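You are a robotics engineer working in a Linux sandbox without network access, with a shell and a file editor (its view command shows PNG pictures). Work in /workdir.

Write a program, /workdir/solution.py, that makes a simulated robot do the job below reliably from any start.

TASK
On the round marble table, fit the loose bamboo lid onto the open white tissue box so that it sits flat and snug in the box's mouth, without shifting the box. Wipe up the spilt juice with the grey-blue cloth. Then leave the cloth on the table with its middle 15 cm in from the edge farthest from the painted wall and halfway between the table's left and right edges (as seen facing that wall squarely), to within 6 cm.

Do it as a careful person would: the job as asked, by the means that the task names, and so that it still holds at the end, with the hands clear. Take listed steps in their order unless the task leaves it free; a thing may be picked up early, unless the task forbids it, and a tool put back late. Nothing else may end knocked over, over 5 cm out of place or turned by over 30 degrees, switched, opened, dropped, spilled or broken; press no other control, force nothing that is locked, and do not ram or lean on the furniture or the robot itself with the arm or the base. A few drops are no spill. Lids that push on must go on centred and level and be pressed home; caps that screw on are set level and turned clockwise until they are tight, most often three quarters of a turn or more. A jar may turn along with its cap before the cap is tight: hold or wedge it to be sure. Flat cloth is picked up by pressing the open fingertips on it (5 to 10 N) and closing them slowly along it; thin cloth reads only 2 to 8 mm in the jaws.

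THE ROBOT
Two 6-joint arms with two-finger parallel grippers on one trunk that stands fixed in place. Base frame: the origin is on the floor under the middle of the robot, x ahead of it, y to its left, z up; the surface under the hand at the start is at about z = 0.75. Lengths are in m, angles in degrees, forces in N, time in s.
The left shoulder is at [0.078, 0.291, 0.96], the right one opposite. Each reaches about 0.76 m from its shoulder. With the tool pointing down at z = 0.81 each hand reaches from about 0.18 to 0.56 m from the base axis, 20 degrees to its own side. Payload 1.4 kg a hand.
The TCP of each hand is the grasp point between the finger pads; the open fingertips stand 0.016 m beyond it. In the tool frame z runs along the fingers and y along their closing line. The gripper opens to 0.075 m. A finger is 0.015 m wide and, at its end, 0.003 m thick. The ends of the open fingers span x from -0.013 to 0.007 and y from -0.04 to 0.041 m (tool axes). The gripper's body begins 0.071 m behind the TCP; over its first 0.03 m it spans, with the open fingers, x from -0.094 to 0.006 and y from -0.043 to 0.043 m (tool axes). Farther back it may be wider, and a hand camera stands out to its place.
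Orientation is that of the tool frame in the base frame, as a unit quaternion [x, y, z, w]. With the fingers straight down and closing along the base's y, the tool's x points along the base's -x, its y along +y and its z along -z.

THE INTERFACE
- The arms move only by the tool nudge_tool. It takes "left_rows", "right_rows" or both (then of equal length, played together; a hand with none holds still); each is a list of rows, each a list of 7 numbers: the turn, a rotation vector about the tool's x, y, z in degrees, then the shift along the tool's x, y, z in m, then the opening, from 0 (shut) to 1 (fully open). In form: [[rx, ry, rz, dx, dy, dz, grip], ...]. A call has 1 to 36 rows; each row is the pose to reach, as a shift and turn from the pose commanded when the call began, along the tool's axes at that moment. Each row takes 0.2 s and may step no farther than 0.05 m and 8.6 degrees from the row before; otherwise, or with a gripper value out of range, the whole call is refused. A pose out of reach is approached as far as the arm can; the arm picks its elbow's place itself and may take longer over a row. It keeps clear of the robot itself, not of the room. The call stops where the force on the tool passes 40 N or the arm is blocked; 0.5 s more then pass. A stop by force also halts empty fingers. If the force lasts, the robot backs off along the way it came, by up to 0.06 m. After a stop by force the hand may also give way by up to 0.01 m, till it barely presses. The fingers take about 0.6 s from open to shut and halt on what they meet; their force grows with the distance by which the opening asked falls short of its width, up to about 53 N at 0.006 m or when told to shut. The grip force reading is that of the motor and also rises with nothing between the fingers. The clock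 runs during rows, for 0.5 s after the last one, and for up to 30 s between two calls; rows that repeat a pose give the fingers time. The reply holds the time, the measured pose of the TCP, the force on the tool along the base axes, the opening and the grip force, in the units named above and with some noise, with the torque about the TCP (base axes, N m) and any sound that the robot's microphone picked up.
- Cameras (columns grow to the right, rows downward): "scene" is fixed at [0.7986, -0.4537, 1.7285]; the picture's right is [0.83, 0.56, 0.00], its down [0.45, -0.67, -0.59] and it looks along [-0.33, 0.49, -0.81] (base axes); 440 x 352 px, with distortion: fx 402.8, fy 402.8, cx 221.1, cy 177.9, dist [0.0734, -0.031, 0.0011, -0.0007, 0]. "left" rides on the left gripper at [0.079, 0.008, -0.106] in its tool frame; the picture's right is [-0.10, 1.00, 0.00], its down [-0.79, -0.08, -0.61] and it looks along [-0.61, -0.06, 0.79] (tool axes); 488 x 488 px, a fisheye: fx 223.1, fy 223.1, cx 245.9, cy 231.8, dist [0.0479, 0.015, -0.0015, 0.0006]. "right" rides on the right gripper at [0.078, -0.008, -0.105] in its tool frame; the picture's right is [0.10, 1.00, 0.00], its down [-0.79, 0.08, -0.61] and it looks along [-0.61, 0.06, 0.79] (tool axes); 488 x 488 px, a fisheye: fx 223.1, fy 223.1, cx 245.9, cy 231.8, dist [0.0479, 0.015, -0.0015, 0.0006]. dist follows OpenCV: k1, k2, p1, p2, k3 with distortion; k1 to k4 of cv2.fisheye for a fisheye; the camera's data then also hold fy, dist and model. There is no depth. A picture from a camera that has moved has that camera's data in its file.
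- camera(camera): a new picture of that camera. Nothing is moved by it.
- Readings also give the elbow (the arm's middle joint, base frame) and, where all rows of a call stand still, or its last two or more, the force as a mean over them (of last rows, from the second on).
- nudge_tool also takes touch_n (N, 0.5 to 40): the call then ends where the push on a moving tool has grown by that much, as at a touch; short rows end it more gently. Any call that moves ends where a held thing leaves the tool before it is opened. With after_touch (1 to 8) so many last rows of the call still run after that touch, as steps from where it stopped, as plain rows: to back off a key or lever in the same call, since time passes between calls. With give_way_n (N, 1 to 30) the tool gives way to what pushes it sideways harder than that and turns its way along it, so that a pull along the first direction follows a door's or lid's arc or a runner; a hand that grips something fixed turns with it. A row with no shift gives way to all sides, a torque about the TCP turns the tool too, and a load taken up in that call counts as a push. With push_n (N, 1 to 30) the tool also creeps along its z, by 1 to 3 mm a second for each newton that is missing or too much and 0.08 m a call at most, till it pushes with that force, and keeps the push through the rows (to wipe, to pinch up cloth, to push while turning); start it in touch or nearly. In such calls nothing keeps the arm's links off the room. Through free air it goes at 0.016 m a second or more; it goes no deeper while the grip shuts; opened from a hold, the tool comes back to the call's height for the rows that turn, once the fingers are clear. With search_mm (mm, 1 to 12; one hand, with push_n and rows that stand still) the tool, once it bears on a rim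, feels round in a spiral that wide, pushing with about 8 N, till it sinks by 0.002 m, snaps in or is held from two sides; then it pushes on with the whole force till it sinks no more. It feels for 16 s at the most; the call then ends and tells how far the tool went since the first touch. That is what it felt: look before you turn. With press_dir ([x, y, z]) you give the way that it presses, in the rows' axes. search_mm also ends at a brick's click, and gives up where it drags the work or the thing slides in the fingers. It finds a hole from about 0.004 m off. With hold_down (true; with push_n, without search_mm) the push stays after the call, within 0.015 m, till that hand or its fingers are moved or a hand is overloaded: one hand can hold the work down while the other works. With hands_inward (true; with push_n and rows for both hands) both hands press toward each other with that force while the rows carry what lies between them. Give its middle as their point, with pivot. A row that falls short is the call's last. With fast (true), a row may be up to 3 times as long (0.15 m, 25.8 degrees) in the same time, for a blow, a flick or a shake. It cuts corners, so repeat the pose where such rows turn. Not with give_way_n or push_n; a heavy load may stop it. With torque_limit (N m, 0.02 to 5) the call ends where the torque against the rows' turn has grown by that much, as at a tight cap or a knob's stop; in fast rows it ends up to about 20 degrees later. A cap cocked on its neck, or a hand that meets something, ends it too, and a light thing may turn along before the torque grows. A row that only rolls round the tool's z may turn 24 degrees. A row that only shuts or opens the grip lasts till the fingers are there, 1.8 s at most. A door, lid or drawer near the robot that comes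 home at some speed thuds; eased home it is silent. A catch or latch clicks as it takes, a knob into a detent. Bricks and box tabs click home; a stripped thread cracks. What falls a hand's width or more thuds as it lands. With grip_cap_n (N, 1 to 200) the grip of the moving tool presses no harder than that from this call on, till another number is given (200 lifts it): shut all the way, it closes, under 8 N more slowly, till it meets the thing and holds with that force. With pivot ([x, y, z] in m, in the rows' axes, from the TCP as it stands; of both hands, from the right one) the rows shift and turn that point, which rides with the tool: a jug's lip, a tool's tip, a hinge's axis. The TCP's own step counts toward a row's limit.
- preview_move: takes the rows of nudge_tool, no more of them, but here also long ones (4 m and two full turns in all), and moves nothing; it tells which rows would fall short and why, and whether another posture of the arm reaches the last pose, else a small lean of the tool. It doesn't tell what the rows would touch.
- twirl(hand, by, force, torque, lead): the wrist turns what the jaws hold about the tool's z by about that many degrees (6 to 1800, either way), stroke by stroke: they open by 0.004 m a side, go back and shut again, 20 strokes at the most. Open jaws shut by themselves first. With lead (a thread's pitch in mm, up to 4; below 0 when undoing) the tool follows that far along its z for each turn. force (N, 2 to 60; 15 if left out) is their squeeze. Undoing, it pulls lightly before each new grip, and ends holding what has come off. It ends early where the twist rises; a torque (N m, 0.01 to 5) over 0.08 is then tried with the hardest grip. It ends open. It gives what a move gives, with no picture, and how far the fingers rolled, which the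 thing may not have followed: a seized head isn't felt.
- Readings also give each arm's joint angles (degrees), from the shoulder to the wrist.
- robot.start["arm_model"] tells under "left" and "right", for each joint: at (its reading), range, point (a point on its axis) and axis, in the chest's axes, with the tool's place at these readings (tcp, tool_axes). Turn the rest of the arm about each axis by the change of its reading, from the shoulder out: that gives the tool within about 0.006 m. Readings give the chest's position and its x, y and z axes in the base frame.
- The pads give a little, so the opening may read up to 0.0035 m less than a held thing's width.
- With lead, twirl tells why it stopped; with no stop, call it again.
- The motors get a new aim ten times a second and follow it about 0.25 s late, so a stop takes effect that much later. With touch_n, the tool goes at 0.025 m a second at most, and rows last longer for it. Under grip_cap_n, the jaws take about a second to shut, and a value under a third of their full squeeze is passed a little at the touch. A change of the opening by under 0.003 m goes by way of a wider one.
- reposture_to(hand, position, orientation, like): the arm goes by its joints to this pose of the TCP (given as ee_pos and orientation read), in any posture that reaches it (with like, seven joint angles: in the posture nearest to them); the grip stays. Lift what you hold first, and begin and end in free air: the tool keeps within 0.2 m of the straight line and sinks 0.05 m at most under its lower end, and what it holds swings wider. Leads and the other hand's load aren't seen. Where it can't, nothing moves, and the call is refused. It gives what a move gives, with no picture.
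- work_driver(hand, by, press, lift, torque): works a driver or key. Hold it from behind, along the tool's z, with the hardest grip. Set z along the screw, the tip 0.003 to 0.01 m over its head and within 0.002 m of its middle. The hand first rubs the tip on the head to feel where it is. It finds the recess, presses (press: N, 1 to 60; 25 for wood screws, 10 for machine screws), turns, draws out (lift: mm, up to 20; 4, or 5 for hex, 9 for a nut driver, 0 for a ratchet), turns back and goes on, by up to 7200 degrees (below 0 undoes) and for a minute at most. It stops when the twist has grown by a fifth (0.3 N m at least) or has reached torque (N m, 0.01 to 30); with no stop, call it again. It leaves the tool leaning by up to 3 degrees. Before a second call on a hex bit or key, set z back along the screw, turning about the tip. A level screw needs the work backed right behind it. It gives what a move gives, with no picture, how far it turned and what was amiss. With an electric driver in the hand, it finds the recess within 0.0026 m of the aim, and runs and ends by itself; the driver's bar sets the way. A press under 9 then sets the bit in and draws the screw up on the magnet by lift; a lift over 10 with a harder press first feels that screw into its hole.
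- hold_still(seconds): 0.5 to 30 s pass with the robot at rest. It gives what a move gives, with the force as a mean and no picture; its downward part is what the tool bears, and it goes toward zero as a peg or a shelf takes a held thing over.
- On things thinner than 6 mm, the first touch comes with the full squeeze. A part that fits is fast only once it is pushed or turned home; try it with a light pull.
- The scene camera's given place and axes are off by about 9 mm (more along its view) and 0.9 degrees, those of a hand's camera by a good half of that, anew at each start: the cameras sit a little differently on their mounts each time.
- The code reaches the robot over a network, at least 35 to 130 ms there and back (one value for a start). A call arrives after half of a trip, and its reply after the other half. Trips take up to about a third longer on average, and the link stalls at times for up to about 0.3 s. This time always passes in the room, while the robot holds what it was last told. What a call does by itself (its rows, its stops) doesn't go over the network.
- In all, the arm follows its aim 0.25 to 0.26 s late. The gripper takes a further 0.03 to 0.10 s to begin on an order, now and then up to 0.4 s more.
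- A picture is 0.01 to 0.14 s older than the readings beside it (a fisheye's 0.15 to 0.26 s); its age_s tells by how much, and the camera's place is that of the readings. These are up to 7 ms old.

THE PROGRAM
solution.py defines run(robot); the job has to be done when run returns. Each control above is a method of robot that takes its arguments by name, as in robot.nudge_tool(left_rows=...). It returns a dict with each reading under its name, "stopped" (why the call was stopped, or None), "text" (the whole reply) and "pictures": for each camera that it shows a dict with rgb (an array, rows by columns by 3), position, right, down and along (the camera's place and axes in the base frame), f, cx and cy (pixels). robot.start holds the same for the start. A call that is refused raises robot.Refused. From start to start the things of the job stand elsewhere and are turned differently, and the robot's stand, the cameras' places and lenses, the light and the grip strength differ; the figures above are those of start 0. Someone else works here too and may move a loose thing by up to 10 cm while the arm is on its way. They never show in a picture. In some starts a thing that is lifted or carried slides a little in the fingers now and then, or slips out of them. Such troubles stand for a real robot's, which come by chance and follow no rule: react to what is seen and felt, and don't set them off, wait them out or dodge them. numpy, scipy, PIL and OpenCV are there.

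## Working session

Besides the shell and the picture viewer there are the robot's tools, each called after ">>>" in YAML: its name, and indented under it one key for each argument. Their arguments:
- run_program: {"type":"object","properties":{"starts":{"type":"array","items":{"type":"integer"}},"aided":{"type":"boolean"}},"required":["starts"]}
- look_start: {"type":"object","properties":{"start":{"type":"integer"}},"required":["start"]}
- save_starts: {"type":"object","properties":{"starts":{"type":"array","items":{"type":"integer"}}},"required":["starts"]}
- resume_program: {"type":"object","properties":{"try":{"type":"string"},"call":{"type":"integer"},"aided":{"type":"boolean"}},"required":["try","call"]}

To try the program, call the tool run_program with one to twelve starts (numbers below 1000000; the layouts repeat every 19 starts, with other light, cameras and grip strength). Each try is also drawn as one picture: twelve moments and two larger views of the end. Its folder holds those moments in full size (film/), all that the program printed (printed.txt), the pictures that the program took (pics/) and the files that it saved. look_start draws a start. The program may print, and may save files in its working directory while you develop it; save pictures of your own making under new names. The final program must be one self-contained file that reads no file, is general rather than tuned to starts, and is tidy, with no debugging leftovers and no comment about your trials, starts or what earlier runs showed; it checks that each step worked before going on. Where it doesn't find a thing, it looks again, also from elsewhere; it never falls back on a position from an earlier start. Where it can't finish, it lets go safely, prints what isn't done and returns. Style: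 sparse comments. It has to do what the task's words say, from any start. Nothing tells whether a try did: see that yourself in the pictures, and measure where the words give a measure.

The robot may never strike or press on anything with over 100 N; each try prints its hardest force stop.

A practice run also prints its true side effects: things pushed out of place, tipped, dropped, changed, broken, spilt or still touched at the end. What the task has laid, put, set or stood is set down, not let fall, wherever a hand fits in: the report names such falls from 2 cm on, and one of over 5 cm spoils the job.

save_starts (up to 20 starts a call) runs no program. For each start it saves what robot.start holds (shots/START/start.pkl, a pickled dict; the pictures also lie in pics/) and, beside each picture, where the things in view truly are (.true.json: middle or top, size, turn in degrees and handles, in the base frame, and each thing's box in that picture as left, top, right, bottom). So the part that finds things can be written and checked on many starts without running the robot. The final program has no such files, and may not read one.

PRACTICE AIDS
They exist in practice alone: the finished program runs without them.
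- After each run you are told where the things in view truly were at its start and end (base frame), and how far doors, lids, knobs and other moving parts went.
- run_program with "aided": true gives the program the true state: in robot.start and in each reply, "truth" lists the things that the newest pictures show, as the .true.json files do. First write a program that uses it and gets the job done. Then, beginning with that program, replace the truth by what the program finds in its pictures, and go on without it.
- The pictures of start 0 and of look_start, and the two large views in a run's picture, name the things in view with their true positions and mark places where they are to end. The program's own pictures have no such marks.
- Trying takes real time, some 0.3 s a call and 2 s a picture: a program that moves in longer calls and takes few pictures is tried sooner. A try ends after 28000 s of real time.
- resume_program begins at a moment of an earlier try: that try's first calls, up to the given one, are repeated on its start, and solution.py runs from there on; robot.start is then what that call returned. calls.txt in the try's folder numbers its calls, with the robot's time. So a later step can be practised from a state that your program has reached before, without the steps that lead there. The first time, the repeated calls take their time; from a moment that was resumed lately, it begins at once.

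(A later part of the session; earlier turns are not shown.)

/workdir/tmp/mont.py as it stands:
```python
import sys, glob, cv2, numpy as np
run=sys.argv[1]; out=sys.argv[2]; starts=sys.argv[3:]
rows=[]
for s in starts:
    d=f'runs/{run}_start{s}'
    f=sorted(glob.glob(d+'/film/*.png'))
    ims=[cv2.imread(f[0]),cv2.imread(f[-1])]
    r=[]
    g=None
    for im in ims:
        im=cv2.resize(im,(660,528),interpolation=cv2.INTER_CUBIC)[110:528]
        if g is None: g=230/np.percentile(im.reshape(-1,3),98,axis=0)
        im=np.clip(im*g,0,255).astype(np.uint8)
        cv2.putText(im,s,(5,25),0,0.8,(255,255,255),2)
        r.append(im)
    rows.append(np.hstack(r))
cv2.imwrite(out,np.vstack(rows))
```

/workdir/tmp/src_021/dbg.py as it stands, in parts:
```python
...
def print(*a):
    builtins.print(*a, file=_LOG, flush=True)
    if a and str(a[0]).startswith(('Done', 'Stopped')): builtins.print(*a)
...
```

View /workdir/tmp/m028a.png

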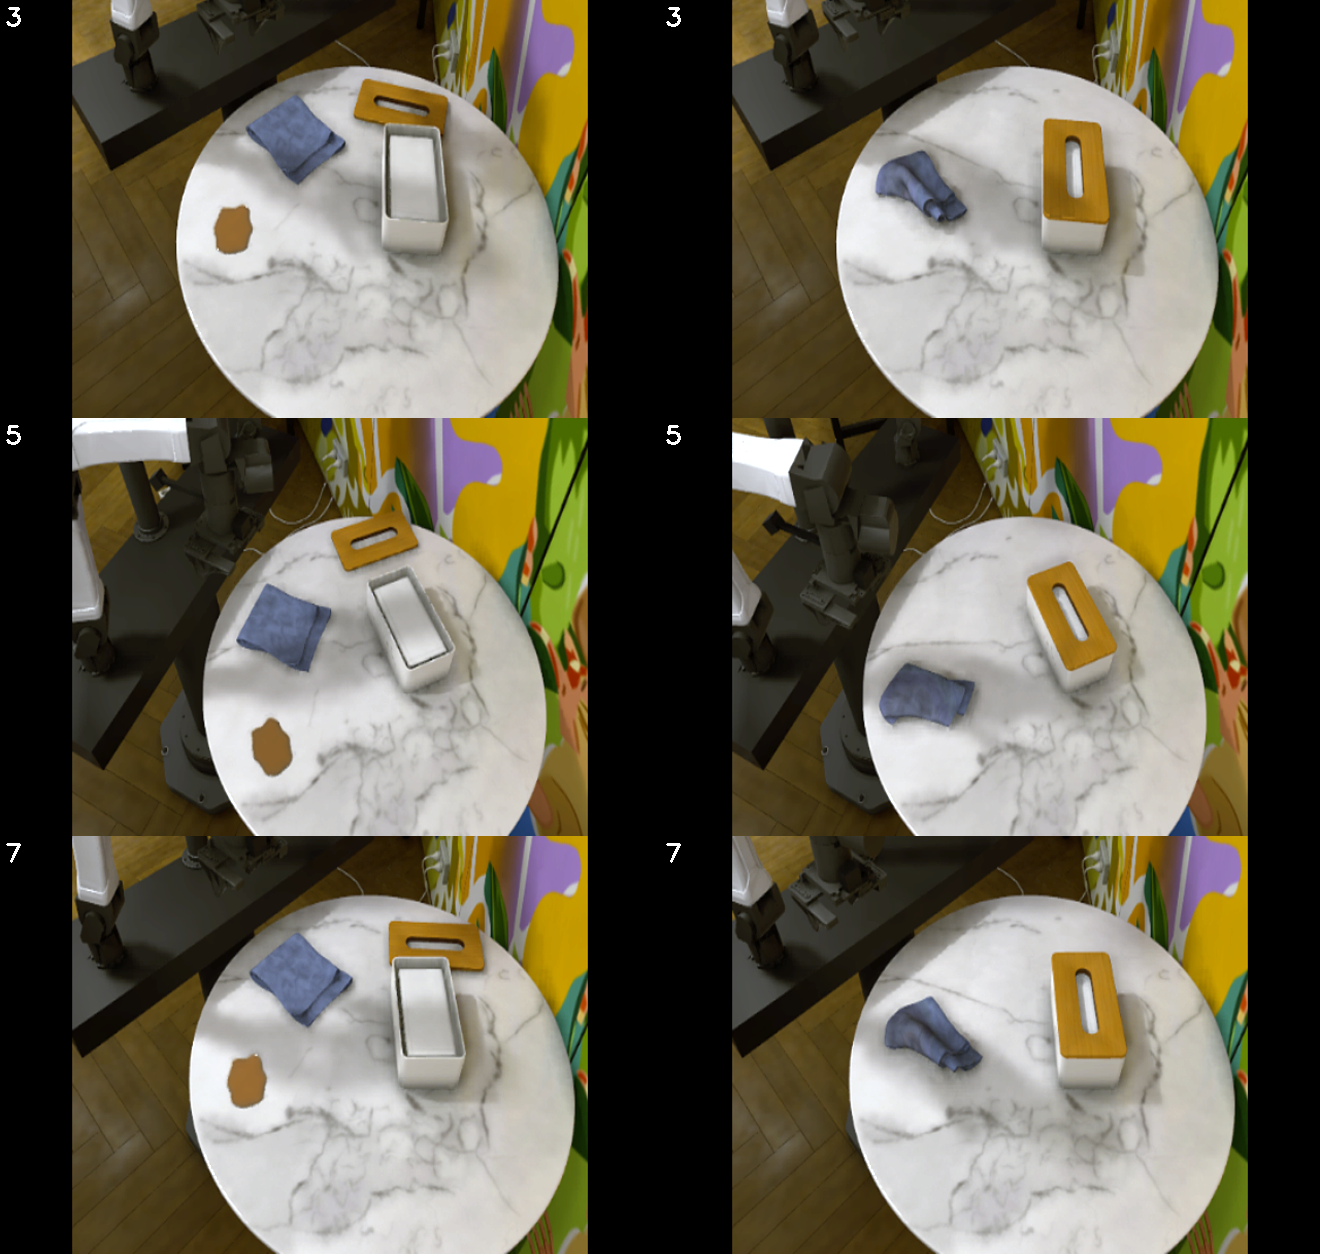

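View /workdir/tmp/m028b.png

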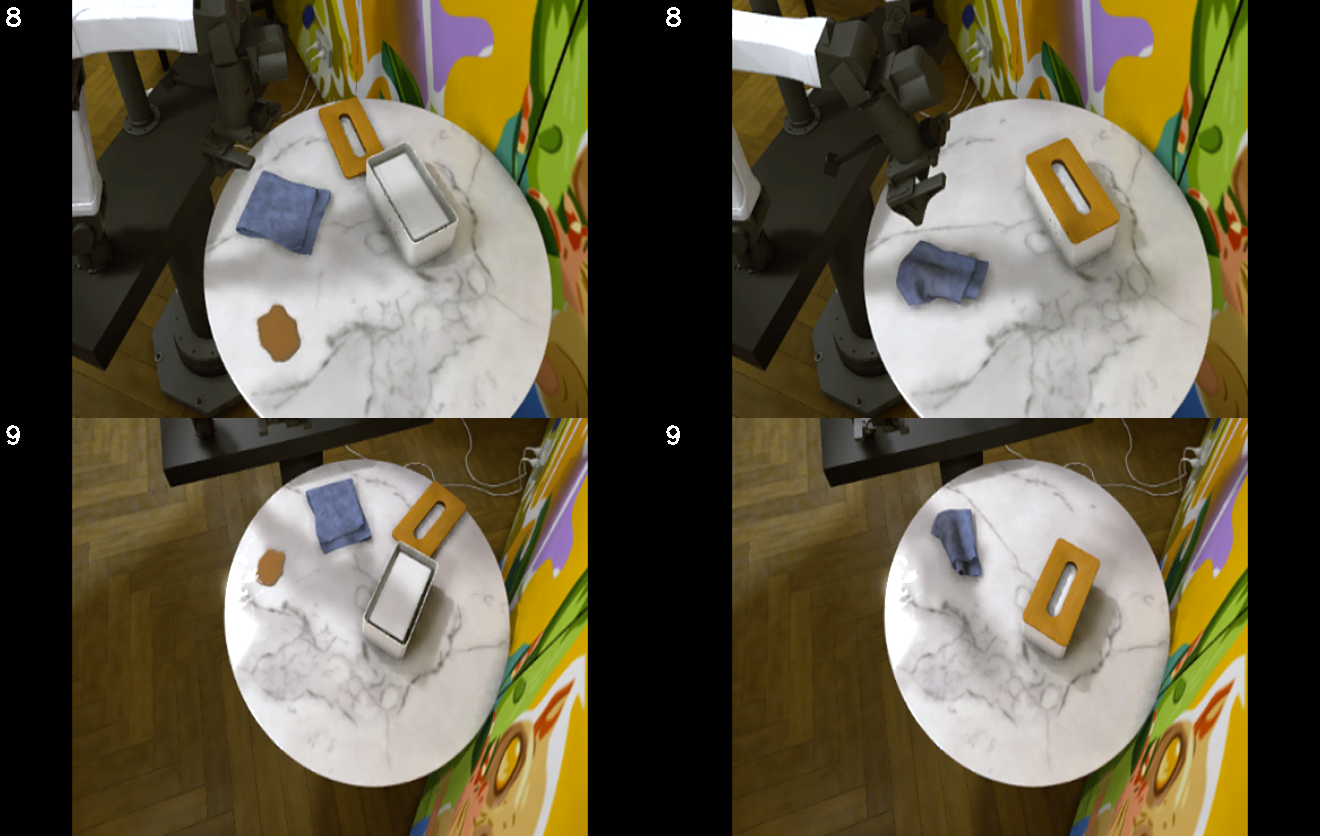

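```bash
cd /workdir; sed -n 56,80p runs/028_start5/log.txt | cut -c1-230
```

```text
    follow_lid ([626.6  85.7 850.4] yaw -34.35 tilt [-0.17 -0.11], 0.876)
    REL [-0.8  0.3 18.4] yaw 9.69 tilt [-0.04 -0.2 ]
#32 t48 n l [0.5742 0.0653 0.8552] F [0.8, -0.2, 1.0] op 0.046  
#33 t49 n l [0.5755 0.065  0.8556] F [-4.34, 1.58, -0.19] op 0.0622  
#34 look right bambo [0.63, 0.077, 0.838] y-34.0 t0 [0.832, 0.845] tissu [0.63, 0.078, 0.791] y-45.0 t0 [0.75, 0.832]
    follow_lid ([628.   85.8 844. ] yaw -34.28 tilt [-0.33  0.04], 0.927)
    REL [ 0.1  1.3 12. ] yaw 9.77 tilt [-0.27 -0.2 ]
    SEATED False [11.3 11.6 12.5 12.8] [ 0.1  1.3 12. ] yaw 9.77 tilt [-0.27 -0.2 ]
    FELT True lid [628.   85.8 844. ] yaw -34.28 tilt [-0.33  0.04] box [626.9  87.  831. ] yaw -44.52 tilt [-0.33  0.04]
#35 t52 n l [0.5775 0.0643 0.8572] F [0.5, -0.78, 0.72] op 0.046  
#36 t54 n l [0.5803 0.0626 0.88  ] F [-0.1, -0.1, -0.1] op 0.0 stopped in row 5 (left hand): the held thing left the tool; the commanded pose is now the measured one stopped in row 5 (left hand): the held thing left the tool; the 
#37 t55 n l [0.5764 0.069  0.8951] F [0.1, -0.3, -3.5] op 0.0  
#38 t58 n l [0.5795 0.0735 0.8771] F [-0.3, -0.1, 1.9] op 0.0  
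    seat False
#39 t60 n l [0.5792 0.0735 0.875 ] F [-5.1, 1.43, 0.26] op 0.0621  
#40 t61 n l [0.5781 0.0752 0.9191] F [-3.5, 0.6, -2.4] op 0.0621  
#41 t62 r l [0.5778 0.0749 0.9198] F [-7.3, 1.5, -2.1] op 0.0621  
#42 t66 n l [0.2421 0.4194 1.0149] F [1.4, -0.8, -0.7] op 0.0621  
#43 look right bambo [0.628, 0.079, 0.838] y-34.0 t0 [0.832, 0.845] tissu [0.63, 0.078, 0.791] y-45.0 t0 [0.75, 0.832]
    follow_lid ([626.3  87.3 845.1] yaw -34.09 tilt [ 0.08 -0.02], 0.938)
    SEATED False [13.2 13.2 12.9 12.9] [-0.7 -0.1 13.1] yaw 10.43 tilt [0.07 0.04]
#44 look scene bambo [0.628, 0.079, 0.838] y-34.0 t0 [0.832, 0.845] tissu [0.63, 0.078, 0.791] y-45.0 t0 [0.75, 0.832]
#45 look right bambo [0.628, 0.079, 0.838] y-34.0 t0 [0.832, 0.845] tissu [0.63, 0.078, 0.791] y-45.0 t0 [0.75, 0.832]
    find_lid ([626.3  87.3 845.1] yaw -34.04 tilt [ 0.1  -0.05], 0.937)
    spot [626.3  87.3 845.1] yaw -34.04 tilt [ 0.1  -0.05]
```

>>> run_program:
  starts: [31407,52718]

```text
start 31407: the program ran to its end; ended at 175 s after 107 calls; force stops 0; side effects: none; picture: runs/029_start31407/film.png
truly, at the start (base frame, m): bamboo lid middle [0.479, 0.371, 0.756], turned 46.0 degrees; mouth top [0.63, 0.149, 0.827], turned -45.0 degrees; microfibre cloth middle [0.338, 0.052, 0.757], its own corners [[0.42, -0.021, 0.772], [0.443, -0.016, 0.753], [0.441, -0.017, 0.757], [0.416, -0.02, 0.757]], 26% lying open; round marble table top [0.568, 0.073, 0.75], turned -45.0 degrees
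truly, at the end (base frame, m): bamboo lid middle [0.63, 0.148, 0.834], turned -45.0 degrees; mouth top [0.63, 0.149, 0.827], turned -45.0 degrees; microfibre cloth middle [0.387, -0.079, 0.766], its own corners [[0.49, -0.105, 0.751], [0.496, -0.068, 0.753], [0.497, -0.087, 0.751], [0.472, -0.087, 0.754]], 16% lying open; round marble table top [0.568, 0.073, 0.75], turned -45.0 degrees
Done: the lid is seated, the juice is gone and the cloth lies 2.5 cm from its place.

start 52718: the program ran to its end; ended at 164 s after 105 calls; force stops 0; side effects: none; picture: runs/029_start52718/film.png
truly, at the start (base frame, m): bamboo lid middle [0.45, 0.26, 0.756], turned 133.0 degrees; mouth top [0.63, 0.078, 0.827], turned -45.0 degrees; microfibre cloth middle [0.338, -0.019, 0.757], its own corners [[0.42, -0.092, 0.772], [0.443, -0.087, 0.753], [0.441, -0.088, 0.757], [0.416, -0.091, 0.757]], 26% lying open; round marble table top [0.568, 0.003, 0.75], turned -45.0 degrees
truly, at the end (base frame, m): bamboo lid middle [0.63, 0.076, 0.834], turned 135.0 degrees; mouth top [0.63, 0.078, 0.827], turned -45.0 degrees; microfibre cloth middle [0.401, -0.145, 0.765], its own corners [[0.467, -0.115, 0.751], [0.468, -0.081, 0.751], [0.466, -0.089, 0.751], [0.443, -0.105, 0.752]], 17% lying open; round marble table top [0.568, 0.003, 0.75], turned -45.0 degrees
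Done: the lid is seated, the juice is gone and the cloth lies 2.9 cm from its place.
```

```bash
cd /workdir; cmp solution.py runs/029_start52718/solution.py && cmp solution.py tmp/final_a.py && echo same; for s in 31407 52718; do echo == $s; ls runs/029_start$s/pics | grep png | sed 's/.png//; s/_scene/S/; s/_left/L/; s/_right/R/' | tr '\n' ' '; echo; done; python -c "
import numpy as np
for c,t in (((.387,-.079),(.568,.073)),((.401,-.145),(.568,.003))): print('cloth off %.1f cm'%(100*np.linalg.norm(np.subtract(c,t)+.179)))"; python tmp/mont.py 029 tmp/m029.png 31407 52718
```

```text
same
== 31407
000L 000R 000S 001S 002S 006R 011R 012R 013S 015L 018L 021L 024L 026L 032L 034L 037L 039R 043R 047R 050R 057R 060R 064R 068R 073R 075S 076S 077S 078S 081S 083R 085R 109S 121S 130S 
== 52718
000L 000R 000S 001S 002S 006R 010R 011R 012S 014L 017L 019L 025L 027L 030L 032R 036R 040R 046R 049R 052R 056R 059R 063R 068R 071S 072S 073S 074S 077S 079R 081R 105S 117S 127S 
cloth off 2.7 cm
cloth off 3.3 cm
```

View /workdir/tmp/m029.png

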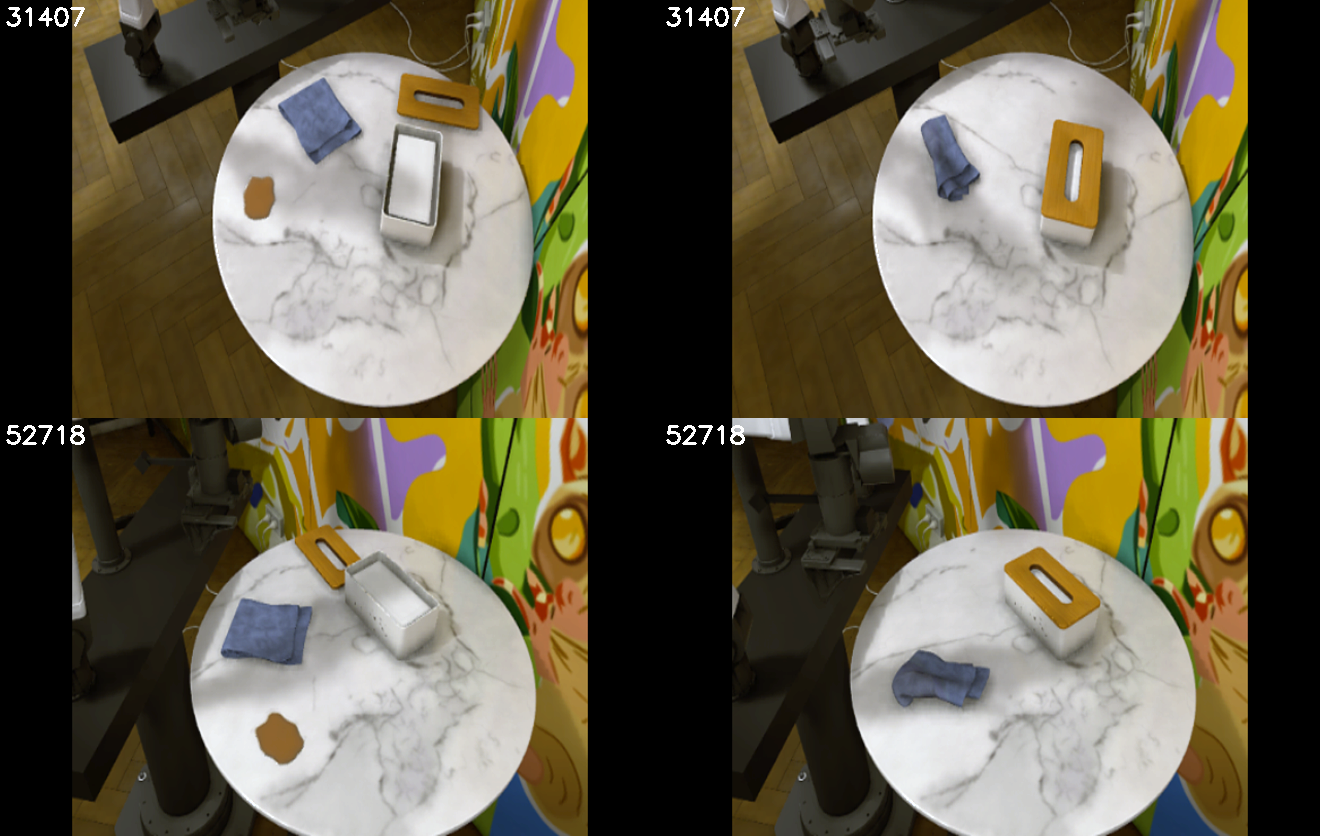

